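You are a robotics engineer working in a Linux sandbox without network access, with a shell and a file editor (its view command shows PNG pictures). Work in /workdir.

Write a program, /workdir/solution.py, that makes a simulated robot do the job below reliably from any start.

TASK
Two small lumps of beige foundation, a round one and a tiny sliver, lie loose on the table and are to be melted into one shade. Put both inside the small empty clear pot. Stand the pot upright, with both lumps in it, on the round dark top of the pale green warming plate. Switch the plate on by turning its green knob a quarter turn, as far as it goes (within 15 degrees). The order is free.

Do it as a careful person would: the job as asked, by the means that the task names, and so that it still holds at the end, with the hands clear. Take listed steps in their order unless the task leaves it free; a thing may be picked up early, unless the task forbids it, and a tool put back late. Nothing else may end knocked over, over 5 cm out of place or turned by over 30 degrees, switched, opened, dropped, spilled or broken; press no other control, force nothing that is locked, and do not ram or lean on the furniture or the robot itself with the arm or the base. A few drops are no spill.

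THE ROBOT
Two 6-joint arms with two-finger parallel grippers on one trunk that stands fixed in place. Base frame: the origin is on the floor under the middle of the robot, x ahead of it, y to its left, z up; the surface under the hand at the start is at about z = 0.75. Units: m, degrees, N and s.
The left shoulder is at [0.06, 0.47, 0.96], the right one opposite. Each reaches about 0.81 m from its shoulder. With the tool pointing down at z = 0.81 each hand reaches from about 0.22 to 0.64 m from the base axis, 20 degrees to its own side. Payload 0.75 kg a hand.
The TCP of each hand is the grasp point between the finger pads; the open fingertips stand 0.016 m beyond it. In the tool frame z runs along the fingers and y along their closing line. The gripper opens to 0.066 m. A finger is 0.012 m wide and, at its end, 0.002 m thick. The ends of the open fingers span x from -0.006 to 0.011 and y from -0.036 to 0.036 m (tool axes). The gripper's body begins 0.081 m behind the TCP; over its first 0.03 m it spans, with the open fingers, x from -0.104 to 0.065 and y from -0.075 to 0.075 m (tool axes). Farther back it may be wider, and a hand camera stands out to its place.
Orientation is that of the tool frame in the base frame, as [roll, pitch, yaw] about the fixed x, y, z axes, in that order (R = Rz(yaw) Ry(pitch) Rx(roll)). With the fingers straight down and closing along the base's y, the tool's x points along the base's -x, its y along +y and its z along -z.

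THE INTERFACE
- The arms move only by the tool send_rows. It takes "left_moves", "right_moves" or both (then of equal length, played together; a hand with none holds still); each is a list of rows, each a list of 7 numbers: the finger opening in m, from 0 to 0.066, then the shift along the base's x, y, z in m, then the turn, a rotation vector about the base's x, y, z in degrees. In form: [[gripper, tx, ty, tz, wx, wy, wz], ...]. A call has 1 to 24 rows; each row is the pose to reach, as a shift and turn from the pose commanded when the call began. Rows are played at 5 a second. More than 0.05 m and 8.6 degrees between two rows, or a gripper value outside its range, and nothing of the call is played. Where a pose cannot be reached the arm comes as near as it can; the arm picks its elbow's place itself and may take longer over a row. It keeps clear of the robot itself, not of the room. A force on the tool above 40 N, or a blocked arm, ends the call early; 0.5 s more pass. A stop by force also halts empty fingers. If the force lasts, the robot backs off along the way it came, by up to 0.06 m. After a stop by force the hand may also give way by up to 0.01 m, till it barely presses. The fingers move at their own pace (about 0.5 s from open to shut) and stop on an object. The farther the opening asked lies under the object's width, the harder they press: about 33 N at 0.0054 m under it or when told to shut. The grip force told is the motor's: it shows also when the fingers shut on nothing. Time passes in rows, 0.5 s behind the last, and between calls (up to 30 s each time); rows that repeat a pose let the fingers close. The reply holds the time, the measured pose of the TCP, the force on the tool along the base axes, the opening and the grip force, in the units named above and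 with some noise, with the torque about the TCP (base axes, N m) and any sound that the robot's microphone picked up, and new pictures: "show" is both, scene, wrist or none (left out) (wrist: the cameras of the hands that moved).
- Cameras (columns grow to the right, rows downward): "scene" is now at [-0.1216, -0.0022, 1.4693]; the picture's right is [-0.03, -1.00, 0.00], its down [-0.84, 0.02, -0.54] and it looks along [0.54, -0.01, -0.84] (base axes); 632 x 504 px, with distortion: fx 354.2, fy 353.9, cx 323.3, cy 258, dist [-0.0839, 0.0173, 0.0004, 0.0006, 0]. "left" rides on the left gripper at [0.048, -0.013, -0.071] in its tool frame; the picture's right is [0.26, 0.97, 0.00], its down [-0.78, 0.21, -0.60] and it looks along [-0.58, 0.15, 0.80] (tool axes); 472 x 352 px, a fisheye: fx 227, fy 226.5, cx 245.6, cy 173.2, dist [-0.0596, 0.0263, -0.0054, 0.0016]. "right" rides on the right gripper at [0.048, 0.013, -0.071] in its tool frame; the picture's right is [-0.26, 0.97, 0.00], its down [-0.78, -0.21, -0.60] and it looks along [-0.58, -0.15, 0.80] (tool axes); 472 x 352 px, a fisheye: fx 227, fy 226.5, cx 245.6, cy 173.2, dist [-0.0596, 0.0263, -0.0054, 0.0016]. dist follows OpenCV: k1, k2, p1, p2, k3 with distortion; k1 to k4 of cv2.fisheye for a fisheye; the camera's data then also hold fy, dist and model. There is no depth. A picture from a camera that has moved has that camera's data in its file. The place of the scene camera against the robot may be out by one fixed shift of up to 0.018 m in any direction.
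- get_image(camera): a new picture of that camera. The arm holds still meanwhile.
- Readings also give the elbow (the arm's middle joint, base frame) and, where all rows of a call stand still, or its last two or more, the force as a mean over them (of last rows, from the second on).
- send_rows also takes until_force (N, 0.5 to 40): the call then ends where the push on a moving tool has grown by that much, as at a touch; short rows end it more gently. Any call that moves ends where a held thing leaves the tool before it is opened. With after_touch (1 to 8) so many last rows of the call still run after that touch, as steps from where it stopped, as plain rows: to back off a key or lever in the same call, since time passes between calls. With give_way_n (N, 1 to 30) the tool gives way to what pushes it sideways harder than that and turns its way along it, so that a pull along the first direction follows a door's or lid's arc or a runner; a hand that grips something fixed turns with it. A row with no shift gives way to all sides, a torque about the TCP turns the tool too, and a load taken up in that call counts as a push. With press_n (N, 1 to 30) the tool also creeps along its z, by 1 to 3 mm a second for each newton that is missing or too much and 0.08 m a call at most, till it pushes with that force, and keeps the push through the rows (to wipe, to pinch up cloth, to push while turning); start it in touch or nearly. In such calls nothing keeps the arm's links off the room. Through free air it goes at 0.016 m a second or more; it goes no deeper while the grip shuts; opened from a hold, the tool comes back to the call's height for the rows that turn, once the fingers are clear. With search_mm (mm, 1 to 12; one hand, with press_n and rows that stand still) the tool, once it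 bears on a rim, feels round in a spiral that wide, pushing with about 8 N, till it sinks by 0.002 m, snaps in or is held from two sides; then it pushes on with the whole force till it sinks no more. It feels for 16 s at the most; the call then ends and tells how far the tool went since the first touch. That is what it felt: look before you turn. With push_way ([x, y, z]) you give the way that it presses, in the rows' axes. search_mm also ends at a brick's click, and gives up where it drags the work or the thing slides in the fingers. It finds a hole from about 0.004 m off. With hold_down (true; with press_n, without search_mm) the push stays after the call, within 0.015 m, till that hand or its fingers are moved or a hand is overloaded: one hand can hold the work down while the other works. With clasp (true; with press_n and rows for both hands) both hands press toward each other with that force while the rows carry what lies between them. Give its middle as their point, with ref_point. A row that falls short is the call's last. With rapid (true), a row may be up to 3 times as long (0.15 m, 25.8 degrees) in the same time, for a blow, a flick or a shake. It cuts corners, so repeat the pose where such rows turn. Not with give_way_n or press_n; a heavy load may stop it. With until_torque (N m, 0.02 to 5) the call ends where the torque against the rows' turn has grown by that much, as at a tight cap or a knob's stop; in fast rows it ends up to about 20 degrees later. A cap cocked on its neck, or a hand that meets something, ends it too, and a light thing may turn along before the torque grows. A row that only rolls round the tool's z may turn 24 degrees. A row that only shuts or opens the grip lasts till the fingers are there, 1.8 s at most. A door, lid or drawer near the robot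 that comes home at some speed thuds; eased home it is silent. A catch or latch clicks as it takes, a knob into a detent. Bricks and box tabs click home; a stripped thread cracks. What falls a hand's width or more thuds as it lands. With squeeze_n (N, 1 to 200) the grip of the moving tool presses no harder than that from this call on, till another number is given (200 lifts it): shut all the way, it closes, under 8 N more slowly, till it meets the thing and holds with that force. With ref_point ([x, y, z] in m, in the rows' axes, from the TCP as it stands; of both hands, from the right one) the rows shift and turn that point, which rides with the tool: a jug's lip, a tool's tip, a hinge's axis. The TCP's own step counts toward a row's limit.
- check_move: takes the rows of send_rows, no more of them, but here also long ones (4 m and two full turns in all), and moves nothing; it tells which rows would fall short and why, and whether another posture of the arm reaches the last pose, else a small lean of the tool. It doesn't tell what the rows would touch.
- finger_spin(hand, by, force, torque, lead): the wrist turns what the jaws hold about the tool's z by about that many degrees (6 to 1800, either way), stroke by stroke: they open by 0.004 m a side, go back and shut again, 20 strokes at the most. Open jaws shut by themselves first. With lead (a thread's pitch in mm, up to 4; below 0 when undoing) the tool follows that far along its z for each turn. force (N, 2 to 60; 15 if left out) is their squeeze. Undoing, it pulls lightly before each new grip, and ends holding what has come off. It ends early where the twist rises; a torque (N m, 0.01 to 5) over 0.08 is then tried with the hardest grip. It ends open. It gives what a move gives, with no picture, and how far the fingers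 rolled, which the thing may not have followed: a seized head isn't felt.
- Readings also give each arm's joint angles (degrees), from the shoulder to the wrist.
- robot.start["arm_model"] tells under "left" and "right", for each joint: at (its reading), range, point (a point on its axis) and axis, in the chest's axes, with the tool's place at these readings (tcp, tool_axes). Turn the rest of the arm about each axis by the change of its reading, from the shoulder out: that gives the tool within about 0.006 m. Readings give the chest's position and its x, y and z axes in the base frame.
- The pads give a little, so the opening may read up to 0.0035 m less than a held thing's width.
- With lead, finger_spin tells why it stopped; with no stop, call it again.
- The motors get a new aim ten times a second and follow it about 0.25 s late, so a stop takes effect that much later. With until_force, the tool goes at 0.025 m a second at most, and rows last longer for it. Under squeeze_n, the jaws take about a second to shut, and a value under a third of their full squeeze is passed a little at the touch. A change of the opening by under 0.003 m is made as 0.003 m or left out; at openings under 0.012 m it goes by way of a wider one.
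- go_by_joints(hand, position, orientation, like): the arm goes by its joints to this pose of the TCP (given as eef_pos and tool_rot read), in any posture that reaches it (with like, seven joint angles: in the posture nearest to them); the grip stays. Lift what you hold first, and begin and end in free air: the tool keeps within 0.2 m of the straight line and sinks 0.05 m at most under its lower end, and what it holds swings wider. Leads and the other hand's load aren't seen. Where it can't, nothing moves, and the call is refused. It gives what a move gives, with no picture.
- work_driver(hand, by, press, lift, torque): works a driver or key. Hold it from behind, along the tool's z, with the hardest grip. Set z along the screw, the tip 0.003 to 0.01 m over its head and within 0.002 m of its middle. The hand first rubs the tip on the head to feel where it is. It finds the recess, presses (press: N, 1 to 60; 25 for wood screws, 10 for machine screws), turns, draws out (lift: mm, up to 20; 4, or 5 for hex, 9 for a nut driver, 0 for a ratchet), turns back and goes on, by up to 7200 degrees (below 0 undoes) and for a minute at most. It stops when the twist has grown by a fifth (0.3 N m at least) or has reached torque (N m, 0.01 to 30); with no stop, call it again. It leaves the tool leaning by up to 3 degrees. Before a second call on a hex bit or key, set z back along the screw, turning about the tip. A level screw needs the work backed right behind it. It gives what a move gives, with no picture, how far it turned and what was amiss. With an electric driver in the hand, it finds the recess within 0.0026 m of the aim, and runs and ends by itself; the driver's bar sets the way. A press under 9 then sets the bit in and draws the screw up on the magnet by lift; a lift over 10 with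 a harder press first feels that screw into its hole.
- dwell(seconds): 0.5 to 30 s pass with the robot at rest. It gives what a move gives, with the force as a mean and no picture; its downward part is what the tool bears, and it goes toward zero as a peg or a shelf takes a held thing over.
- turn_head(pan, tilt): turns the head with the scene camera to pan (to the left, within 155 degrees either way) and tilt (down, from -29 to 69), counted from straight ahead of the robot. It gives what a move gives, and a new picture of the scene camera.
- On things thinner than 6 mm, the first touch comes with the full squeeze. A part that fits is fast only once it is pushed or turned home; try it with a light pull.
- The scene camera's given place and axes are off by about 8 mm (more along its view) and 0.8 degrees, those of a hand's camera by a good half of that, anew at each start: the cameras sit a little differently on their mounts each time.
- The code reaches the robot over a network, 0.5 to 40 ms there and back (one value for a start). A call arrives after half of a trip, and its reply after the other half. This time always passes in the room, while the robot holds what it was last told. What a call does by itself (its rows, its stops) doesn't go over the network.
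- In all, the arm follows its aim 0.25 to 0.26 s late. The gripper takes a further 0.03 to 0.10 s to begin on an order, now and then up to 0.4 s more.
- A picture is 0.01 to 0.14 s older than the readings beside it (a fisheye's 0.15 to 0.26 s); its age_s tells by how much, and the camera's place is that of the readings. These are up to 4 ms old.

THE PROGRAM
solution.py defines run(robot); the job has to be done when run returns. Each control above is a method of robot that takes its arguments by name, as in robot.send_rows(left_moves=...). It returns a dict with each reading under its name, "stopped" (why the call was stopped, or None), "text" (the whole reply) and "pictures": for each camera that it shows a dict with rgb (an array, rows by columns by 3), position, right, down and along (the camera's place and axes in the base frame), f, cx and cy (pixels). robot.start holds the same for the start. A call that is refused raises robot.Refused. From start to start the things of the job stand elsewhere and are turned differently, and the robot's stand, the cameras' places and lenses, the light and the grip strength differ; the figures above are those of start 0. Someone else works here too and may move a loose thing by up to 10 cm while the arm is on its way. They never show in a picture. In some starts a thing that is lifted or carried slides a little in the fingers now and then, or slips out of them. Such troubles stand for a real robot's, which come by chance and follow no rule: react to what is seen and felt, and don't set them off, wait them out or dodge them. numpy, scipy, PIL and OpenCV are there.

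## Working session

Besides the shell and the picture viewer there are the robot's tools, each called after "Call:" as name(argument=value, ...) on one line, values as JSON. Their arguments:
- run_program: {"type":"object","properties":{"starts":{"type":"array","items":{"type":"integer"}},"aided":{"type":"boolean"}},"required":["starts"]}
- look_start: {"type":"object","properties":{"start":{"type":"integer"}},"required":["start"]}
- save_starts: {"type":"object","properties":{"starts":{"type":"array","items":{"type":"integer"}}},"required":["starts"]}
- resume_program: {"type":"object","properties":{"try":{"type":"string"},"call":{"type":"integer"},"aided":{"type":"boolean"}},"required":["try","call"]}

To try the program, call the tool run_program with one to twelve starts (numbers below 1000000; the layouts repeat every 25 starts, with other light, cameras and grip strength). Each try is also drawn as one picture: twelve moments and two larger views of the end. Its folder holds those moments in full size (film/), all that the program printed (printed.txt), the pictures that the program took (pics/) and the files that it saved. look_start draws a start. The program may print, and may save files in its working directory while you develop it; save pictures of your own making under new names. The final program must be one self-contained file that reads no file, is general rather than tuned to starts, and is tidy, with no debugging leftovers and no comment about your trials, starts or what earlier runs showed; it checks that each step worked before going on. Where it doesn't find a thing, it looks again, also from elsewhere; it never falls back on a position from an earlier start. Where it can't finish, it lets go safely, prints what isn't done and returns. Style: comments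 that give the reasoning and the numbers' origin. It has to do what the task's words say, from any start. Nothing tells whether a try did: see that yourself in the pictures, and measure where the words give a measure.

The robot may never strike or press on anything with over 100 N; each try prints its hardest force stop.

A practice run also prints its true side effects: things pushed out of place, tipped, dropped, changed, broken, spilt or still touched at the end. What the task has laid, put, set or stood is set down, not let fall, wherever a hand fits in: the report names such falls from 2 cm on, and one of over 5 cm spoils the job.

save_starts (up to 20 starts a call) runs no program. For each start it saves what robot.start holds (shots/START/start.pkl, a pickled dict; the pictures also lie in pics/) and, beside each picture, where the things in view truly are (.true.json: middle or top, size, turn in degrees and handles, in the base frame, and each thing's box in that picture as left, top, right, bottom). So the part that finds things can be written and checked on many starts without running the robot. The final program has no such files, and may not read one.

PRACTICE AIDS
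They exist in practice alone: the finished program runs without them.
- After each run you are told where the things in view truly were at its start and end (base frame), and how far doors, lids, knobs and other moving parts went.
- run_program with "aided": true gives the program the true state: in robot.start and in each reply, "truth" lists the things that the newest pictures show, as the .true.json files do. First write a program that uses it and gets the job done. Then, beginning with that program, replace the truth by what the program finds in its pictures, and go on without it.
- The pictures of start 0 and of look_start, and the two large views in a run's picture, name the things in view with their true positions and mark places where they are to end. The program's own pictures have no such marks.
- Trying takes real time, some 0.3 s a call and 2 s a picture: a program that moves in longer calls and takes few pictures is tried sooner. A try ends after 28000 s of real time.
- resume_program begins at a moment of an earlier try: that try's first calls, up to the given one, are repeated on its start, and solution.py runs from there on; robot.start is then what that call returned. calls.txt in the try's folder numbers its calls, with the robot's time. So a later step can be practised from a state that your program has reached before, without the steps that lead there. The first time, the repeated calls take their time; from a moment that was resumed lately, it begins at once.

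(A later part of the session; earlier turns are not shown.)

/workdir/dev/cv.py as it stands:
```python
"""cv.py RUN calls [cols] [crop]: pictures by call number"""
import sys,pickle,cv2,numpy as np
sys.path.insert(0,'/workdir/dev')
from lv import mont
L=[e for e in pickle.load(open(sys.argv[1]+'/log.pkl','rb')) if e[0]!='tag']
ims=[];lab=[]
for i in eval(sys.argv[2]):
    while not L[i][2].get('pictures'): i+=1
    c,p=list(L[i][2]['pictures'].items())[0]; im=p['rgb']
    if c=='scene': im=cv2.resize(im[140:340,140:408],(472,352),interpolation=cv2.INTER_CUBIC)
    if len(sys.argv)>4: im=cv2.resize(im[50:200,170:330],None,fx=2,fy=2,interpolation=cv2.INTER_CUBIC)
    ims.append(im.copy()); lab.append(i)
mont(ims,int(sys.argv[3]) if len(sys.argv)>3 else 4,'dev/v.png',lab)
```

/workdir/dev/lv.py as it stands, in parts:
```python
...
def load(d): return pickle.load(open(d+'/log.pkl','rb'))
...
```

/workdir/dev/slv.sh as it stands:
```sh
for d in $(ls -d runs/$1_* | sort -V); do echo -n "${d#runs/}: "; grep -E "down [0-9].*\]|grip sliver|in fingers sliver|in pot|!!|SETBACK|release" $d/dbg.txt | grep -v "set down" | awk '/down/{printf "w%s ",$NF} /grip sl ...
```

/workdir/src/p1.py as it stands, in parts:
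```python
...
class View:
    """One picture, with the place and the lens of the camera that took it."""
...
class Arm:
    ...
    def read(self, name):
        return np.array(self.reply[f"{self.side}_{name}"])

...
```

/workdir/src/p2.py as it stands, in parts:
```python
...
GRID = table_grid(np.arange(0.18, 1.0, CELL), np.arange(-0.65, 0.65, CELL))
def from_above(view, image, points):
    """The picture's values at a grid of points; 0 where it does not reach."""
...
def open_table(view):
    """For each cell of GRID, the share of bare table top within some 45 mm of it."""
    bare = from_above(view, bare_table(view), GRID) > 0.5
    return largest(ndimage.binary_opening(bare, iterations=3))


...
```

Call:
run_program(starts=[40,41,42,43,44,45,46,47,48,49,50,51], aided=true)

```text
start 40: the program ran to its end; ended at 88 s after 62 calls; force stops 0; side effects: none; picture: runs/038_start40/film.png
truly, at the start (base frame, m): almond foundation piece middle [0.269, 0.1, 0.753]; sample pot middle [0.377, 0.152, 0.758], turned 158.0 degrees; sand foundation piece middle [0.289, 0.02, 0.756]; warming plate top [0.769, 0.229, 0.774], turned -160.0 degrees; warming plate knob middle [0.717, 0.278, 0.779], turned to 0.0 degrees (shut 0.0, open 90.0); green cosmetic spatula middle [0.489, -0.067, 0.756], turned 6.0 degrees; metal tamper middle [0.525, 0.12, 0.775], turned -90.0 degrees; foundation brush middle [0.435, 0.203, 0.757], turned 88.0 degrees; small lip brush middle [0.466, 0.19, 0.754], turned 93.0 degrees; palette lid middle [0.64, -0.1, 0.762], turned to -0.0 degrees (shut 0.0, open 175.0); black makeup palette middle [0.64, -0.1, 0.756], turned -89.0 degrees; white work board middle [0.57, -0.245, 0.751], turned -88.0 degrees; sand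 cream pan middle [0.662, -0.073, 0.756], turned -90.0 degrees; sand foundation stick middle [0.613, -0.228, 0.784], turned 90.0 degrees
truly, at the end (base frame, m): almond foundation piece middle [0.385, 0.158, 0.76]; sample pot middle [0.377, 0.152, 0.758], turned 158.0 degrees; sand foundation piece middle [0.289, 0.02, 0.756]; warming plate top [0.769, 0.229, 0.774], turned -160.0 degrees; foundation brush middle [0.435, 0.203, 0.757], turned 88.0 degrees; small lip brush middle [0.466, 0.19, 0.754], turned 93.0 degrees; metal tamper middle [0.525, 0.12, 0.775], turned -90.0 degrees; green cosmetic spatula middle [0.489, -0.067, 0.756], turned 6.0 degrees; sand cream pan middle [0.662, -0.073, 0.756], turned -90.0 degrees; palette lid middle [0.64, -0.1, 0.762], turned to -0.0 degrees (shut 0.0, open 175.0); black makeup palette middle [0.64, -0.1, 0.756], turned -89.0 degrees; amber cream pan middle [0.692, -0.1, 0.756], turned -90.0 degrees; warming plate middle [0.764, 0.241, 0.762], turned -160.0 degrees; honey cream pan middle [0.691, -0.128, 0.756], turned -90.0 degrees; sand foundation stick middle [0.613, -0.228, 0.784], turned 90.0 degrees; white work board middle [0.57, -0.245, 0.751], turned -88.0 degrees
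truly, parts that move: warming plate knob turns from 0 (shut) to 90 (open) degrees: 0 at the start, 0 to 0 on the way, 0 at the end; palette lid turns from 0 (shut) to 175 (open) degrees: -0 at the start, -0 to -0 on the way, -0 at the end; sand foundation slides from 0 (shut) to 15 (open) mm: -0 at the start, -0 to -0 on the way, -0 at the end; sand stick twist base turns from 0 (shut) to 900 (open) degrees: -0 at the start, -0 to -0 on the way, -0 at the end

start 41: the program ran to its end; ended at 94 s after 67 calls; force stops 0; side effects: none; picture: runs/038_start41/film.png
truly, at the start (base frame, m): almond foundation piece middle [0.269, 0.1, 0.753]; sample pot middle [0.388, 0.052, 0.758], turned -162.0 degrees; sand foundation piece middle [0.289, 0.02, 0.756]; warming plate top [0.713, 0.237, 0.774], turned -86.0 degrees; warming plate knob middle [0.652, 0.2, 0.779], turned to 0.0 degrees (shut 0.0, open 90.0); green cosmetic spatula middle [0.489, -0.067, 0.756], turned 6.0 degrees; foundation brush middle [0.435, 0.203, 0.757], turned 88.0 degrees; small lip brush middle [0.465, 0.191, 0.754], turned 93.0 degrees; metal tamper middle [0.525, 0.12, 0.775], turned -90.0 degrees; warming plate middle [0.7, 0.236, 0.762], turned -86.0 degrees; brush cup middle [0.75, 0.38, 0.795], turned -90.0 degrees; palette lid middle [0.64, -0.1, 0.762], turned to -0.0 degrees (shut 0.0, open 175.0); white work board middle [0.57, -0.245, 0.751], turned -88.0 degrees; sand foundation stick middle [0.613, -0.227, 0.784], turned 90.0 degrees; black makeup palette middle [0.64, -0.1, 0.756], turned -89.0 degrees; sand cream pan middle [0.662, -0.073, 0.756], turned -90.0 degrees
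truly, at the end (base frame, m): almond foundation piece middle [0.396, 0.059, 0.758]; sample pot middle [0.39, 0.053, 0.758], turned -162.0 degrees; sand foundation piece middle [0.289, 0.02, 0.756]; warming plate top [0.713, 0.237, 0.774], turned -86.0 degrees; warming plate knob middle [0.652, 0.2, 0.779], turned to 0.0 degrees (shut 0.0, open 90.0); green cosmetic spatula middle [0.489, -0.067, 0.756], turned 6.0 degrees; metal tamper middle [0.525, 0.12, 0.775], turned -90.0 degrees; small lip brush middle [0.465, 0.191, 0.754], turned 93.0 degrees; foundation brush middle [0.435, 0.203, 0.757], turned 88.0 degrees; palette lid middle [0.64, -0.1, 0.762], turned to -0.0 degrees (shut 0.0, open 175.0); black makeup palette middle [0.64, -0.1, 0.756], turned -89.0 degrees; sand cream pan middle [0.662, -0.073, 0.756], turned -90.0 degrees; cocoa cream pan middle [0.691, -0.071, 0.756], turned -90.0 degrees; amber cream pan middle [0.692, -0.1, 0.756], turned -90.0 degrees; white work board middle [0.57, -0.245, 0.751], turned -88.0 degrees; honey cream pan middle [0.691, -0.128, 0.756], turned -90.0 degrees
truly, parts that move: warming plate knob turns from 0 (shut) to 90 (open) degrees: 0 at the start, 0 to 0 on the way, 0 at the end; palette lid turns from 0 (shut) to 175 (open) degrees: -0 at the start, -0 to -0 on the way, -0 at the end; sand stick twist base turns from 0 (shut) to 900 (open) degrees: -0 at the start, -0 to -0 on the way, -0 at the end; sand foundation slides from 0 (shut) to 15 (open) mm: -0 at the start, -0 to -0 on the way, -0 at the end

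start 42: the program ran to its end; ended at 222 s after 161 calls; force stops 0; side effects: none; picture: runs/038_start42/film.png
truly, at the start (base frame, m): almond foundation piece middle [0.319, 0.1, 0.753]; sample pot middle [0.334, 0.078, 0.758], turned 110.0 degrees; sand foundation piece middle [0.339, 0.02, 0.756]; warming plate top [0.719, 0.198, 0.774], turned -111.0 degrees; warming plate knob middle [0.648, 0.191, 0.779], turned to 0.0 degrees (shut 0.0, open 90.0); green cosmetic spatula middle [0.539, -0.067, 0.756], turned 6.0 degrees; foundation brush middle [0.485, 0.203, 0.757], turned 88.0 degrees; small lip brush middle [0.516, 0.19, 0.754], turned 93.0 degrees; metal tamper middle [0.575, 0.12, 0.775], turned -90.0 degrees; white work board middle [0.62, -0.245, 0.751], turned -88.0 degrees; palette lid middle [0.69, -0.1, 0.762], turned to -0.0 degrees (shut 0.0, open 175.0); black makeup palette middle [0.69, -0.1, 0.756], turned -89.0 degrees; sand foundation stick middle [0.663, -0.228, 0.784], turned 90.0 degrees; sand cream pan middle [0.712, -0.073, 0.756], turned -90.0 degrees; almond foundation stick middle [0.666, -0.27, 0.784], turned 90.0 degrees; warming plate middle [0.706, 0.203, 0.762], turned -111.0 degrees
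truly, at the end (base frame, m): almond foundation piece middle [0.383, 0.085, 0.757]; sample pot middle [0.374, 0.08, 0.758], turned 114.0 degrees; sand foundation piece middle [0.339, 0.02, 0.756]; warming plate knob middle [0.648, 0.191, 0.779], turned to 0.0 degrees (shut 0.0, open 90.0); foundation brush middle [0.485, 0.203, 0.757], turned 88.0 degrees; small lip brush middle [0.516, 0.19, 0.754], turned 93.0 degrees; metal tamper middle [0.575, 0.12, 0.775], turned -90.0 degrees; green cosmetic spatula middle [0.539, -0.067, 0.756], turned 6.0 degrees; palette lid middle [0.69, -0.1, 0.762], turned to -0.0 degrees (shut 0.0, open 175.0); warming plate middle [0.706, 0.203, 0.762], turned -111.0 degrees; black makeup palette middle [0.69, -0.1, 0.756], turned -89.0 degrees; sand cream pan middle [0.712, -0.073, 0.756], turned -90.0 degrees; cocoa cream pan middle [0.741, -0.071, 0.756], turned -90.0 degrees; white work board middle [0.62, -0.245, 0.751], turned -88.0 degrees; amber cream pan middle [0.742, -0.1, 0.756], turned -90.0 degrees; sand foundation stick middle [0.663, -0.228, 0.784], turned 90.0 degrees
truly, parts that move: warming plate knob turns from 0 (shut) to 90 (open) degrees: 0 at the start, 0 to 0 on the way, 0 at the end; palette lid turns from 0 (shut) to 175 (open) degrees: -0 at the start, -0 to -0 on the way, -0 at the end; sand stick twist base turns from 0 (shut) to 900 (open) degrees: -0 at the start, -0 to -0 on the way, -0 at the end

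start 43: the program ran to its end; ended at 103 s after 74 calls; force stops 0; side effects: none; picture: runs/038_start43/film.png
truly, at the start (base frame, m): almond foundation piece middle [0.269, 0.1, 0.753]; sample pot middle [0.331, 0.134, 0.758], turned 93.0 degrees; sand foundation piece middle [0.289, 0.02, 0.756]; warming plate top [0.769, 0.229, 0.774], turned -74.0 degrees; warming plate knob middle [0.716, 0.18, 0.779], turned to 0.0 degrees (shut 0.0, open 90.0); foundation brush middle [0.435, 0.203, 0.757], turned 88.0 degrees; small lip brush middle [0.465, 0.191, 0.754], turned 93.0 degrees; green cosmetic spatula middle [0.489, -0.067, 0.756], turned 6.0 degrees; metal tamper middle [0.525, 0.12, 0.775], turned -90.0 degrees
truly, at the end (base frame, m): almond foundation piece middle [0.335, 0.128, 0.756]; sample pot middle [0.331, 0.134, 0.758], turned 92.0 degrees; sand foundation piece middle [0.289, 0.02, 0.756]; warming plate top [0.769, 0.229, 0.774], turned -74.0 degrees; warming plate knob middle [0.716, 0.18, 0.779], turned to 0.0 degrees (shut 0.0, open 90.0); foundation brush middle [0.435, 0.203, 0.757], turned 88.0 degrees; small lip brush middle [0.465, 0.191, 0.754], turned 93.0 degrees; metal tamper middle [0.525, 0.12, 0.775], turned -90.0 degrees; green cosmetic spatula middle [0.489, -0.067, 0.756], turned 6.0 degrees; palette lid middle [0.64, -0.1, 0.762], turned to -0.0 degrees (shut 0.0, open 175.0); black makeup palette middle [0.64, -0.1, 0.756], turned -89.0 degrees; sand cream pan middle [0.662, -0.073, 0.756], turned -90.0 degrees; amber cream pan middle [0.692, -0.1, 0.756], turned -90.0 degrees; warming plate middle [0.756, 0.225, 0.762], turned -74.0 degrees; honey cream pan middle [0.691, -0.128, 0.756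], turned -90.0 degrees; white work board middle [0.57, -0.245, 0.751], turned -88.0 degrees
truly, parts that move: warming plate knob turns from 0 (shut) to 90 (open) degrees: 0 at the start, 0 to 0 on the way, 0 at the end; palette lid turns from 0 (shut) to 175 (open) degrees: -0 at the start, -0 to -0 on the way, -0 at the end; sand stick twist base turns from 0 (shut) to 900 (open) degrees: -0 at the start, -0 to -0 on the way, -0 at the end; chestnut foundation slides from 0 (shut) to 15 (open) mm: -0 at the start, -0 to -0 on the way, -0 at the end; amber foundation slides from 0 (shut) to 15 (open) mm: -0 at the start, -0 to -0 on the way, -0 at the end

start 44: the program ran to its end; ended at 114 s after 81 calls; force stops 0; side effects: none; picture: runs/038_start44/film.png
truly, at the start (base frame, m): almond foundation piece middle [0.269, 0.2, 0.753]; sample pot middle [0.328, 0.059, 0.758], turned -141.0 degrees; sand foundation piece middle [0.289, 0.12, 0.756]; warming plate top [0.768, 0.329, 0.774], turned -124.0 degrees; warming plate knob middle [0.697, 0.338, 0.779], turned to 0.0 degrees (shut 0.0, open 90.0); green cosmetic spatula middle [0.489, 0.033, 0.756], turned 6.0 degrees; foundation brush middle [0.435, 0.303, 0.757], turned 88.0 degrees; metal tamper middle [0.525, 0.22, 0.775], turned -90.0 degrees; small lip brush middle [0.465, 0.291, 0.754], turned 93.0 degrees; white work board middle [0.57, -0.145, 0.751], turned -88.0 degrees; sand foundation stick middle [0.613, -0.127, 0.784], turned 90.0 degrees; palette lid middle [0.64, 0.0, 0.762], turned to -0.0 degrees (shut 0.0, open 175.0); black makeup palette middle [0.64, 0.0, 0.756], turned -89.0 degrees; almond foundation stick middle [0.616, -0.17, 0.784], turned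 90.0 degrees; sand cream pan middle [0.662, 0.027, 0.756], turned -90.0 degrees; honey foundation stick middle [0.62, -0.209, 0.784], turned 90.0 degrees
truly, at the end (base frame, m): almond foundation piece middle [0.321, 0.053, 0.758]; sample pot middle [0.328, 0.059, 0.758], turned -141.0 degrees; sand foundation piece middle [0.289, 0.12, 0.756]; warming plate top [0.768, 0.329, 0.774], turned -124.0 degrees; warming plate knob middle [0.697, 0.338, 0.779], turned to 0.0 degrees (shut 0.0, open 90.0); green cosmetic spatula middle [0.489, 0.033, 0.756], turned 6.0 degrees; metal tamper middle [0.525, 0.22, 0.775], turned -90.0 degrees; foundation brush middle [0.435, 0.303, 0.757], turned 88.0 degrees; small lip brush middle [0.465, 0.291, 0.754], turned 93.0 degrees; white work board middle [0.57, -0.145, 0.751], turned -88.0 degrees; palette lid middle [0.64, 0.0, 0.762], turned to -0.0 degrees (shut 0.0, open 175.0); black makeup palette middle [0.64, 0.0, 0.756], turned -89.0 degrees; sand foundation stick middle [0.613, -0.127, 0.784], turned 90.0 degrees; sand cream pan middle [0.662, 0.027, 0.756], turned -90.0 degrees; almond foundation stick middle [0.616, -0.17, 0.784], turned 90.0 degrees; cocoa cream pan middle [0.691, 0.029, 0.756], turned -90.0 degrees
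truly, parts that move: warming plate knob turns from 0 (shut) to 90 (open) degrees: 0 at the start, 0 to 0 on the way, 0 at the end; palette lid turns from 0 (shut) to 175 (open) degrees: -0 at the start, -0 to -0 on the way, -0 at the end; scale cover turns from 0 (shut) to 115 (open) degrees: 115 at the start, 115 to 115 on the way, 115 at the end

start 45: the program ran to its end; ended at 102 s after 73 calls; force stops 0; side effects: none; picture: runs/038_start45/film.png
truly, at the start (base frame, m): almond foundation piece middle [0.269, 0.15, 0.753]; sample pot middle [0.409, 0.064, 0.758], turned 153.0 degrees; sand foundation piece middle [0.289, 0.07, 0.756]; warming plate top [0.622, 0.286, 0.774], turned -100.0 degrees; warming plate knob middle [0.554, 0.266, 0.779], turned to 0.0 degrees (shut 0.0, open 90.0); foundation brush middle [0.435, 0.253, 0.757], turned 88.0 degrees; green cosmetic spatula middle [0.489, -0.017, 0.756], turned 6.0 degrees; small lip brush middle [0.466, 0.24, 0.754], turned 93.0 degrees; metal tamper middle [0.525, 0.17, 0.775], turned -90.0 degrees; warming plate middle [0.609, 0.288, 0.762], turned -100.0 degrees; sand foundation middle [0.613, -0.178, 0.797], slid to -0.0 (shut 0.0, open 0.015); white work board middle [0.57, -0.195, 0.751], turned -88.0 degrees; palette lid middle [0.64, -0.05, 0.762], turned to -0.0 degrees (shut 0.0, open 175.0); sand foundation stick middle [0.613, -0.178, 0.784], turned 90.0 degrees; black makeup palette middle [0.64, -0.05, 0.756], turned -89.0 degrees
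truly, at the end (base frame, m): almond foundation piece middle [0.417, 0.07, 0.758]; sample pot middle [0.409, 0.065, 0.758], turned 153.0 degrees; sand foundation piece middle [0.289, 0.07, 0.756]; warming plate top [0.622, 0.286, 0.774], turned -100.0 degrees; warming plate knob middle [0.554, 0.266, 0.779], turned to 0.0 degrees (shut 0.0, open 90.0); green cosmetic spatula middle [0.489, -0.017, 0.756], turned 6.0 degrees; metal tamper middle [0.525, 0.17, 0.775], turned -90.0 degrees; small lip brush middle [0.466, 0.24, 0.754], turned 93.0 degrees; foundation brush middle [0.435, 0.253, 0.757], turned 88.0 degrees; palette lid middle [0.64, -0.05, 0.762], turned to -0.0 degrees (shut 0.0, open 175.0); black makeup palette middle [0.64, -0.05, 0.756], turned -89.0 degrees; sand cream pan middle [0.662, -0.023, 0.756], turned -90.0 degrees; cocoa cream pan middle [0.691, -0.021, 0.756], turned -90.0 degrees; amber cream pan middle [0.692, -0.05, 0.756], turned -90.0 degrees; white work board middle [0.57, -0.195, 0.751], turned -88.0 degrees; sand foundation stick middle [0.613, -0.178, 0.784], turned 90.0 degrees
truly, parts that move: warming plate knob turns from 0 (shut) to 90 (open) degrees: 0 at the start, 0 to 0 on the way, 0 at the end; sand foundation slides from 0 (shut) to 15 (open) mm: -0 at the start, -0 to -0 on the way, -0 at the end; palette lid turns from 0 (shut) to 175 (open) degrees: -0 at the start, -0 to -0 on the way, -0 at the end

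start 46: the program ran to its end; ended at 139 s after 93 calls; force stops 0; side effects: none; picture: runs/038_start46/film.png
truly, at the start (base frame, m): almond foundation piece middle [0.269, 0.1, 0.753]; sample pot middle [0.305, 0.211, 0.758], turned 86.0 degrees; sand foundation piece middle [0.289, 0.02, 0.756]; warming plate top [0.769, 0.229, 0.774], turned -169.0 degrees; warming plate knob middle [0.725, 0.285, 0.779], turned to 0.0 degrees (shut 0.0, open 90.0); green cosmetic spatula middle [0.489, -0.067, 0.756], turned 6.0 degrees; foundation brush middle [0.435, 0.203, 0.757], turned 88.0 degrees; metal tamper middle [0.525, 0.12, 0.775], turned -90.0 degrees; small lip brush middle [0.465, 0.191, 0.754], turned 93.0 degrees; palette lid middle [0.64, -0.1, 0.762], turned to -0.0 degrees (shut 0.0, open 175.0); black makeup palette middle [0.64, -0.1, 0.756], turned -89.0 degrees; sand cream pan middle [0.662, -0.073, 0.756], turned -90.0 degrees; white work board middle [0.57, -0.245, 0.751], turned -88.0 degrees; sand foundation middle [0.613, -0.227, 0.797], slid to -0.0 (shut 0.0, open 0.015)
truly, at the end (base frame, m): almond foundation piece middle [0.301, 0.204, 0.755]; sample pot middle [0.303, 0.211, 0.758], turned 85.0 degrees; sand foundation piece middle [0.289, 0.02, 0.756]; warming plate top [0.769, 0.229, 0.774], turned -169.0 degrees; warming plate knob middle [0.725, 0.285, 0.779], turned to 0.0 degrees (shut 0.0, open 90.0); foundation brush middle [0.435, 0.203, 0.757], turned 88.0 degrees; small lip brush middle [0.465, 0.191, 0.754], turned 93.0 degrees; metal tamper middle [0.525, 0.12, 0.775], turned -90.0 degrees; green cosmetic spatula middle [0.489, -0.067, 0.756], turned 6.0 degrees; cocoa foundation stick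 middle [0.63, -0.456, 0.784], turned 90.0 degrees; chestnut foundation stick middle [0.627, -0.415, 0.784], turned 90.0 degrees; amber foundation stick middle [0.623, -0.379, 0.784], turned 90.0 degrees; toffee foundation stick middle [0.617, -0.344, 0.784], turned 90.0 degrees
truly, parts that move: warming plate knob turns from 0 (shut) to 90 (open) degrees: 0 at the start, 0 to 0 on the way, 0 at the end; palette lid turns from 0 (shut) to 175 (open) degrees: -0 at the start, -0 to -0 on the way, -0 at the end; sand foundation slides from 0 (shut) to 15 (open) mm: -0 at the start, -0 to -0 on the way, -0 at the end; cocoa foundation slides from 0 (shut) to 15 (open) mm: -0 at the start, -0 to -0 on the way, -0 at the end; chestnut foundation slides from 0 (shut) to 15 (open) mm: -0 at the start, -0 to -0 on the way, -0 at the end; amber foundation slides from 0 (shut) to 15 (open) mm: -0 at the start, -0 to -0 on the way, -0 at the end; toffee foundation slides from 0 (shut) to 15 (open) mm: -0 at the start, -0 to -0 on the way, -0 at the end; honey foundation slides from 0 (shut) to 15 (open) mm: -0 at the start, -0 to -0 on the way, -0 at the end

start 47: the program ran to its end; ended at 89 s after 64 calls; force stops 0; side effects: none; picture: runs/038_start47/film.png
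truly, at the start (base frame, m): almond foundation piece middle [0.269, 0.05, 0.753]; sample pot middle [0.323, 0.193, 0.758], turned 158.0 degrees; sand foundation piece middle [0.288, -0.03, 0.756]; warming plate top [0.769, 0.179, 0.774], turned -160.0 degrees; warming plate knob middle [0.717, 0.228, 0.779], turned to 0.0 degrees (shut 0.0, open 90.0); green cosmetic spatula middle [0.489, -0.117, 0.756], turned 6.0 degrees; foundation brush middle [0.435, 0.153, 0.757], turned 88.0 degrees; metal tamper middle [0.525, 0.07, 0.775], turned -90.0 degrees; small lip brush middle [0.466, 0.14, 0.754], turned 93.0 degrees; palette lid middle [0.64, -0.15, 0.762], turned to -0.0 degrees (shut 0.0, open 175.0); black makeup palette middle [0.64, -0.15, 0.756], turned -89.0 degrees; sand cream pan middle [0.662, -0.123, 0.756], turned -90.0 degrees; white work board middle [0.57, -0.295, 0.751], turned -88.0 degrees; sand foundation stick middle [0.613, -0.278, 0.784], turned 90.0 degrees
truly, at the end (base frame, m): almond foundation piece middle [0.33, 0.196, 0.767]; sample pot middle [0.322, 0.193, 0.758], turned 157.0 degrees; sand foundation piece middle [0.288, -0.03, 0.756]; warming plate top [0.769, 0.179, 0.774], turned -160.0 degrees; warming plate knob middle [0.717, 0.228, 0.779], turned to 0.0 degrees (shut 0.0, open 90.0); foundation brush middle [0.435, 0.153, 0.757], turned 88.0 degrees; small lip brush middle [0.466, 0.14, 0.754], turned 93.0 degrees; metal tamper middle [0.525, 0.07, 0.775], turned -90.0 degrees; green cosmetic spatula middle [0.489, -0.117, 0.756], turned 6.0 degrees; amber foundation stick middle [0.622, -0.429, 0.784], turned 90.0 degrees; toffee foundation stick middle [0.617, -0.394, 0.784], turned 90.0 degrees; chestnut foundation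 stick middle [0.626, -0.465, 0.784], turned 90.0 degrees; warming plate middle [0.764, 0.191, 0.762], turned -160.0 degrees; cocoa foundation stick middle [0.63, -0.506, 0.784], turned 90.0 degrees; honey foundation stick middle [0.62, -0.36, 0.784], turned 90.0 degrees; brush cup middle [0.75, 0.33, 0.795], turned -90.0 degrees
truly, parts that move: warming plate knob turns from 0 (shut) to 90 (open) degrees: 0 at the start, 0 to 0 on the way, 0 at the end; palette lid turns from 0 (shut) to 175 (open) degrees: -0 at the start, -0 to -0 on the way, -0 at the end; honey foundation slides from 0 (shut) to 15 (open) mm: -0 at the start, -0 to -0 on the way, -0 at the end; sand foundation slides from 0 (shut) to 15 (open) mm: -0 at the start, -0 to -0 on the way, -0 at the end

start 48: the program ran to its end; ended at 82 s after 51 calls; force stops 0; side effects: none; picture: runs/038_start48/film.png
truly, at the start (base frame, m): almond foundation piece middle [0.319, 0.15, 0.753]; sample pot middle [0.337, 0.122, 0.758], turned 38.0 degrees; sand foundation piece middle [0.339, 0.07, 0.756]; warming plate top [0.818, 0.279, 0.774], turned -113.0 degrees; warming plate knob middle [0.747, 0.275, 0.779], turned to 0.0 degrees (shut 0.0, open 90.0); foundation brush middle [0.485, 0.253, 0.757], turned 88.0 degrees; small lip brush middle [0.515, 0.241, 0.754], turned 93.0 degrees; metal tamper middle [0.575, 0.17, 0.775], turned -90.0 degrees; green cosmetic spatula middle [0.539, -0.017, 0.756], turned 6.0 degrees
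truly, at the end (base frame, m): almond foundation piece middle [0.319, 0.15, 0.753]; sample pot middle [0.337, 0.122, 0.758], turned 38.0 degrees; sand foundation piece middle [0.339, 0.07, 0.756]; warming plate top [0.818, 0.279, 0.774], turned -113.0 degrees; warming plate knob middle [0.747, 0.275, 0.779], turned to 0.0 degrees (shut 0.0, open 90.0); foundation brush middle [0.485, 0.253, 0.757], turned 88.0 degrees; small lip brush middle [0.515, 0.241, 0.754], turned 93.0 degrees
truly, parts that move: warming plate knob turns from 0 (shut) to 90 (open) degrees: 0 at the start, 0 to 0 on the way, 0 at the end; palette lid turns from 0 (shut) to 175 (open) degrees: -0 at the start, -0 to -0 on the way, -0 at the end; sand foundation slides from 0 (shut) to 15 (open) mm: -0 at the start, -0 to -0 on the way, -0 at the end; sand stick twist base turns from 0 (shut) to 900 (open) degrees: -0 at the start, -0 to -0 on the way, -0 at the end

start 49: the program ran to its end; ended at 94 s after 66 calls; force stops 0; side effects: none; picture: runs/038_start49/film.png
truly, at the start (base frame, m): almond foundation piece middle [0.269, 0.15, 0.753]; sample pot middle [0.444, 0.078, 0.758], turned 174.0 degrees; sand foundation piece middle [0.289, 0.07, 0.756]; warming plate top [0.769, 0.279, 0.774], turned -166.0 degrees; warming plate knob middle [0.722, 0.333, 0.779], turned to 0.0 degrees (shut 0.0, open 90.0); green cosmetic spatula middle [0.489, -0.017, 0.756], turned 6.0 degrees; foundation brush middle [0.435, 0.253, 0.757], turned 88.0 degrees; small lip brush middle [0.466, 0.24, 0.754], turned 93.0 degrees; metal tamper middle [0.525, 0.17, 0.775], turned -90.0 degrees; white work board middle [0.57, -0.195, 0.751], turned -88.0 degrees;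 sand foundation stick middle [0.613, -0.178, 0.784], turned 90.0 degrees; palette lid middle [0.64, -0.05, 0.762], turned to -0.0 degrees (shut 0.0, open 175.0); black makeup palette middle [0.64, -0.05, 0.756], turned -89.0 degrees; almond foundation middle [0.616, -0.22, 0.797], slid to -0.0 (shut 0.0, open 0.015); sand stick twist base middle [0.613, -0.178, 0.753], turned to -0.0 degrees (shut 0.0, open 900.0); sand cream pan middle [0.662, -0.023, 0.756], turned -90.0 degrees
truly, at the end (base frame, m): almond foundation piece middle [0.452, 0.083, 0.759]; sample pot middle [0.444, 0.078, 0.758], turned 173.0 degrees; sand foundation piece middle [0.289, 0.07, 0.756]; warming plate top [0.769, 0.279, 0.774], turned -166.0 degrees; warming plate knob middle [0.722, 0.333, 0.779], turned to 0.0 degrees (shut 0.0, open 90.0); green cosmetic spatula middle [0.489, -0.017, 0.756], turned 6.0 degrees; metal tamper middle [0.525, 0.17, 0.775], turned -90.0 degrees; small lip brush middle [0.466, 0.24, 0.754], turned 93.0 degrees; foundation brush middle [0.435, 0.253, 0.757], turned 88.0 degrees; palette lid middle [0.64, -0.05, 0.762], turned to -0.0 degrees (shut 0.0, open 175.0); black makeup palette middle [0.64, -0.05, 0.756], turned -89.0 degrees; sand cream pan middle [0.662, -0.023, 0.756], turned -90.0 degrees; cocoa cream pan middle [0.691, -0.021, 0.756], turned -90.0 degrees; amber cream pan middle [0.692, -0.05, 0.756], turned -90.0 degrees; honey cream pan middle [0.691, -0.078, 0.756], turned -90.0 degrees; sand foundation stick middle [0.613, -0.178, 0.784], turned 90.0 degrees
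truly, parts that move: warming plate knob turns from 0 (shut) to 90 (open) degrees: 0 at the start, 0 to 0 on the way, 0 at the end; palette lid turns from 0 (shut) to 175 (open) degrees: -0 at the start, -0 to -0 on the way, -0 at the end; almond foundation slides from 0 (shut) to 15 (open) mm: -0 at the start, -0 to -0 on the way, -0 at the end; sand stick twist base turns from 0 (shut) to 900 (open) degrees: -0 at the start, -0 to -0 on the way, -0 at the end; amber foundation slides from 0 (shut) to 15 (open) mm: -0 at the start, -0 to -0 on the way, -0 at the end; sand foundation slides from 0 (shut) to 15 (open) mm: -0 at the start, -0 to -0 on the way, -0 at the end

start 50: the program ran to its end; ended at 96 s after 68 calls; force stops 0; side effects: none; picture: runs/038_start50/film.png
truly, at the start (base frame, m): almond foundation piece middle [0.269, 0.1, 0.753]; sample pot middle [0.365, 0.198, 0.758], turned -40.0 degrees; sand foundation piece middle [0.289, 0.02, 0.756]; warming plate top [0.769, 0.229, 0.774], turned -108.0 degrees; warming plate knob middle [0.698, 0.218, 0.779], turned to 0.0 degrees (shut 0.0, open 90.0); green cosmetic spatula middle [0.489, -0.067, 0.756], turned 6.0 degrees; foundation brush middle [0.435, 0.203, 0.757], turned 88.0 degrees; metal tamper middle [0.525, 0.12, 0.775], turned -90.0 degrees; small lip brush middle [0.465, 0.191, 0.754], turned 93.0 degrees; palette lid middle [0.64, -0.1, 0.762], turned to -0.0 degrees (shut 0.0, open 175.0); black makeup palette middle [0.64, -0.1, 0.756], turned -89.0 degrees; white work board middle [0.57, -0.245, 0.751], turned -88.0 degrees; sand cream pan middle [0.662, -0.073, 0.756], turned -90.0 degrees; brush cup middle [0.75, 0.38, 0.795], turned -90.0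 degrees; sand foundation stick middle [0.613, -0.227, 0.784], turned 90.0 degrees
truly, at the end (base frame, m): almond foundation piece middle [0.373, 0.203, 0.758]; sample pot middle [0.365, 0.198, 0.758], turned -40.0 degrees; sand foundation piece middle [0.289, 0.02, 0.756]; warming plate top [0.769, 0.229, 0.774], turned -108.0 degrees; warming plate knob middle [0.698, 0.218, 0.779], turned to 0.0 degrees (shut 0.0, open 90.0); foundation brush middle [0.435, 0.203, 0.757], turned 88.0 degrees; small lip brush middle [0.465, 0.191, 0.754], turned 93.0 degrees; metal tamper middle [0.525, 0.12, 0.775], turned -90.0 degrees; green cosmetic spatula middle [0.489, -0.067, 0.756], turned 6.0 degrees; warming plate middle [0.756, 0.233, 0.762], turned -108.0 degrees; sand cream pan middle [0.662, -0.073, 0.756], turned -90.0 degrees; palette lid middle [0.64, -0.1, 0.762], turned to -0.0 degrees (shut 0.0, open 175.0); black makeup palette middle [0.64, -0.1, 0.756], turned -89.0 degrees; cocoa cream pan middle [0.691, -0.071, 0.756], turned -90.0 degrees; brush cup middle [0.75, 0.38, 0.795], turned -90.0 degrees; amber cream pan middle [0.692, -0.1, 0.756], turned -90.0 degrees
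truly, parts that move: warming plate knob turns from 0 (shut) to 90 (open) degrees: 0 at the start, 0 to 0 on the way, 0 at the end; palette lid turns from 0 (shut) to 175 (open) degrees: -0 at the start, -0 to -0 on the way, -0 at the end; cocoa foundation slides from 0 (shut) to 15 (open) mm: -0 at the start, -0 to -0 on the way, -0 at the end; chestnut foundation slides from 0 (shut) to 15 (open) mm: -0 at the start, -0 to -0 on the way, -0 at the end; sand foundation slides from 0 (shut) to 15 (open) mm: -0 at the start, -0 to -0 on the way, -0 at the end

start 51: the program ran to its end; ended at 140 s after 95 calls; force stops 0; side effects: none; picture: runs/038_start51/film.png
truly, at the start (base frame, m): sample pot middle [0.255, 0.152, 0.758], turned -94.0 degrees; sand foundation piece middle [0.289, 0.02, 0.756]; warming plate top [0.657, 0.249, 0.774], turned -58.0 degrees; warming plate knob middle [0.619, 0.188, 0.779], turned to 0.0 degrees (shut 0.0, open 90.0); green cosmetic spatula middle [0.489, -0.067, 0.756], turned 6.0 degrees; foundation brush middle [0.435, 0.203, 0.757], turned 88.0 degrees; small lip brush middle [0.465, 0.191, 0.754], turned 93.0 degrees; metal tamper middle [0.525, 0.12, 0.775], turned -90.0 degrees; warming plate middle [0.646, 0.242, 0.762], turned -58.0 degrees; brush cup middle [0.75, 0.38, 0.795], turned -90.0 degrees; palette lid middle [0.64, -0.1, 0.762], turned to -0.0 degrees (shut 0.0, open 175.0); black makeup palette middle [0.64, -0.1, 0.756], turned -89.0 degrees
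truly, at the end (base frame, m): almond foundation piece middle [0.252, 0.146, 0.754]; sample pot middle [0.255, 0.153, 0.758], turned -93.0 degrees; sand foundation piece middle [0.289, 0.02, 0.756]; warming plate top [0.657, 0.249, 0.774], turned -58.0 degrees; warming plate knob middle [0.619, 0.188, 0.779], turned to 0.0 degrees (shut 0.0, open 90.0); foundation brush middle [0.435, 0.203, 0.757], turned 88.0 degrees; small lip brush middle [0.465, 0.191, 0.754], turned 93.0 degrees; metal tamper middle [0.525, 0.12, 0.775], turned -90.0 degrees; green cosmetic spatula middle [0.489, -0.067, 0.756], turned 6.0 degrees; warming plate middle [0.646, 0.242, 0.762], turned -58.0 degrees; cocoa foundation stick middle [0.63, -0.456, 0.784], turned 90.0 degrees; chestnut foundation stick middle [0.627, -0.415, 0.784], turned 90.0 degrees; amber foundation stick middle [0.623, -0.379, 0.784], turned 90.0 degrees
truly, parts that move: warming plate knob turns from 0 (shut) to 90 (open) degrees: 0 at the start, 0 to 0 on the way, 0 at the end; palette lid turns from 0 (shut) to 175 (open) degrees: -0 at the start, -0 to -0 on the way, -0 at the end; sand stick twist base turns from 0 (shut) to 900 (open) degrees: -0 at the start, -0 to -0 on the way, -0 at the end; sand foundation slides from 0 (shut) to 15 (open) mm: -0 at the start, -0 to -0 on the way, -0 at the end
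```

```bash
cd /workdir && sh dev/slv.sh 038 | cut -c1-260; for d in runs/038*; do grep 'in pot' $d/dbg.txt | tail -1 | cut -c1-70; done
```

```text
038_start40: POT0.0 w10.9 G5.9/0.4N f21.25@5.9,z49 R5.9 f0.0@12.3,z10 POT44.0 
038_start41: POT0.0 w10.8 G5.9/0.1N f28.5@5.9,z51 R5.9 f0.0@11.9,z8 POT40.0 
038_start42: POT0.0 w10.8 G6.6/0.1N f0.0@6.6,z3 SETBACK POT0.0 w9.9 G5.5/0.0N f29.0@5.5,z48 R5.5 f30.75@12.5,z48 R3.3 f0.0@12.3,z7 POT37.5 
038_start43: POT0.0 w11.0 G6.2/0.3N f27.5@6.2,z47 R6.2 f44.25@12.2,z47 R2.4 f4.5@12.4,z6 POT47.0 
038_start44: POT0.0 w10.7 G6.1/0.1N f27.5@6.1,z49 R6.1 f43.25@12.2,z48 R2.6 f0.0@12.5,z8 POT37.75 
038_start45: POT0.0 w10.9 G6.1/0.7N f31.75@6.1,z49 R6.1 f0.0@12.1,z8 POT44.0 
038_start46: POT0.0 w10.7 G6.2/0.6N f22.75@6.2,z47 R6.2 f44.25@12.1,z49 R2.5 f33.5@12.4,z49 R2.8 f32.75@12.7,z50 R1.9 f0.0@12.1,z5 POT71.0 
038_start47: POT0.0 w11.1 G6.0/0.2N f34.5@6.0,z48 R6.0 f0.0@12.0,z17 POT37.25 
038_start48: POT0.0 SETBACK POT0.0 SETBACK POT0.0 SETBACK 
038_start49: POT0.0 w10.8 G6.2/0.3N f31.25@6.2,z48 R5.9 f0.0@12.1,z9 POT48.0 
038_start50: POT0.0 w10.9 G6.1/0.0N f31.0@6.1,z49 R6.0 f0.0@12.0,z8 POT50.0 
038_start51: POT0.0 w11.1 G7.7/0.0N f34.0@7.7,z48 R7.7 f38.75@12.6,z48 R2.4 f30.5@13.3,z48 R2.8 f24.5@13.6,z48 R2.1 f2.25@13.3,z4 POT120.25 
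[62] in pot 44.0 [8.5 5.3 7. ] true [8. 6. 2.] [ -88. -132.   -2.]
[67] in pot 40.0 [6.6 5.6 7. ] true [6. 6. 0.] [-101.  -33.   -2.]
[161] in pot 37.5 [8.5 4.5 7. ] true [ 9.  5. -1.] [-35. -60.  -2.]
[74] in pot 47.0 [ 4.5 -6.4  7. ] true [ 4. -6. -2.] [ -42. -114.   -2
[81] in pot 37.75 [-6.4 -6.2  7. ] true [-7. -6.  0.] [-39.  61.  -2.]
[73] in pot 44.0 [8.7 4.2 7. ] true [8. 5. 0.] [-120.    5.   -2.]
[93] in pot 71.0 [-1.7 -7.2  7. ] true [-2. -7. -3.] [ -14. -191.   -2
[64] in pot 37.25 [9.4 3.  7. ] true [8. 3. 9.] [ -34. -223.   -2.]
[45] in pot 0.0 0.0 true [-18.  28.  -5.] [  2. -52.  -2.]
[66] in pot 48.0 [8.2 3.7 7. ] true [8. 5. 1.] [-155.   -8.   -2.]
[68] in pot 50.0 [8.1 4.8 7. ] true [8. 5. 0.] [ -76. -178.   -2.]
[95] in pot 120.25 [-3.1 -6.4  7. ] true [-3. -7. -4.] [  34. -133.   
```

```bash
cd /workdir && cut -c1-190 runs/038_start48/dbg.txt; python3 dev/cv.py runs/038_start47 "[57,59,61,64]" 4 1; cp dev/v.png dev/m0.png; python3 - <<'EOF'
import pickle,cv2,numpy as np
exec(open('src/p1.py').read()+open('src/p2.py').read())
L=[e for e in pickle.load(open('runs/038_start48/log.pkl','rb')) if e[0]=='turn_head']
v=View(L[-1][2]['pictures']['scene'])
b=open_table(v); plan=from_above(v,v.rgb,GRID).astype(np.uint8)
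o=plan.copy(); o[~b]=o[~b]//2+np.array([100,0,0],np.uint8)
a=np.hstack([plan[:200,250:510][::-1,::-1],o[:200,250:510][::-1,::-1]])
a=cv2.resize(a,(1280,492),interpolation=cv2.INTER_CUBIC)[...,::-1]
cv2.imwrite('dev/v.png',np.vstack([cv2.imread('dev/m0.png'),a]))
EOF
```

```text
[3] survey 0 [('round', [360.0, 64.0]), ('pot', [356.0, 116.0]), ('sliver', [341.0, 145.0])] [[846.0, 272.0], [774.0, 270.0]]
[5] round [330.5  52.2 756. ] [14.3 15.4] 1.00 0
[7] round [329.5  52.6 756. ] [14.2 15.4] 1.00 0
[10] cam [1.63 2.03 2.49] [-0.11  0.6   0.18 -0.63]
[25] offsets [-0.59  0.85  2.96  1.48  0.09 -1.07  8.5  23.33] [ 0.31  0.25 -0.01 -0.1  -0.39 -0.21  0.35 -0.3   0.16  0.56  0.13 -0.28 -0.16  0.55]
[25] true [-1.  6.  0.]
[25] shift [-22.1  11.8   0. ]
[27] survey 0 [('round', [338.0, 76.0]), ('pot', [334.0, 128.0]), ('sliver', [319.0, 157.0])] [[824.0, 284.0], [752.0, 282.0]]
[29] pot ['0.74'] 0.25 [333.9 128.3 751. ]
[29] in pot 0.0 0.0 true [-18.  28.  -5.] [  2. -52.  -2.]
[31] sliver [316.9 155.9 753. ] [3.2 9.4] 1.00 177
[31] SETBACK the warming plate is out of reach
[35] survey 0 [('round', [338.0, 76.0]), ('sliver', [319.0, 157.0]), ('pot', [334.0, 128.0])] [[824.0, 284.0], [752.0, 282.0]]
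[37] pot ['0.77'] 0.26 [333.9 128.2 750.3]
[37] in pot 0.0 0.0 true [-18.  28.  -5.] [  2. -52.  -2.]
[39] sliver [316.8 155.8 753. ] [3.1 9.2] 1.00 176
[39] SETBACK the warming plate is out of reach
[43] survey 0 [('round', [338.0, 76.0]), ('sliver', [319.0, 157.0]), ('pot', [334.0, 128.0])] [[824.0, 284.0], [752.0, 282.0]]
[45] pot ['0.72'] 0.25 [334.2 128.2 750.1]
[45] in pot 0.0 0.0 true [-18.  28.  -5.] [  2. -52.  -2.]
[47] sliver [317.  155.9 753. ] [3.  9.1] 1.00 176
[47] SETBACK the warming plate is out of reach
[51] survey 0 [('round', [338.0, 76.0]), ('pot', [334.0, 128.0]), ('sliver', [319.0, 157.0])] [[824.0, 284.0], [752.0, 282.0]]
```

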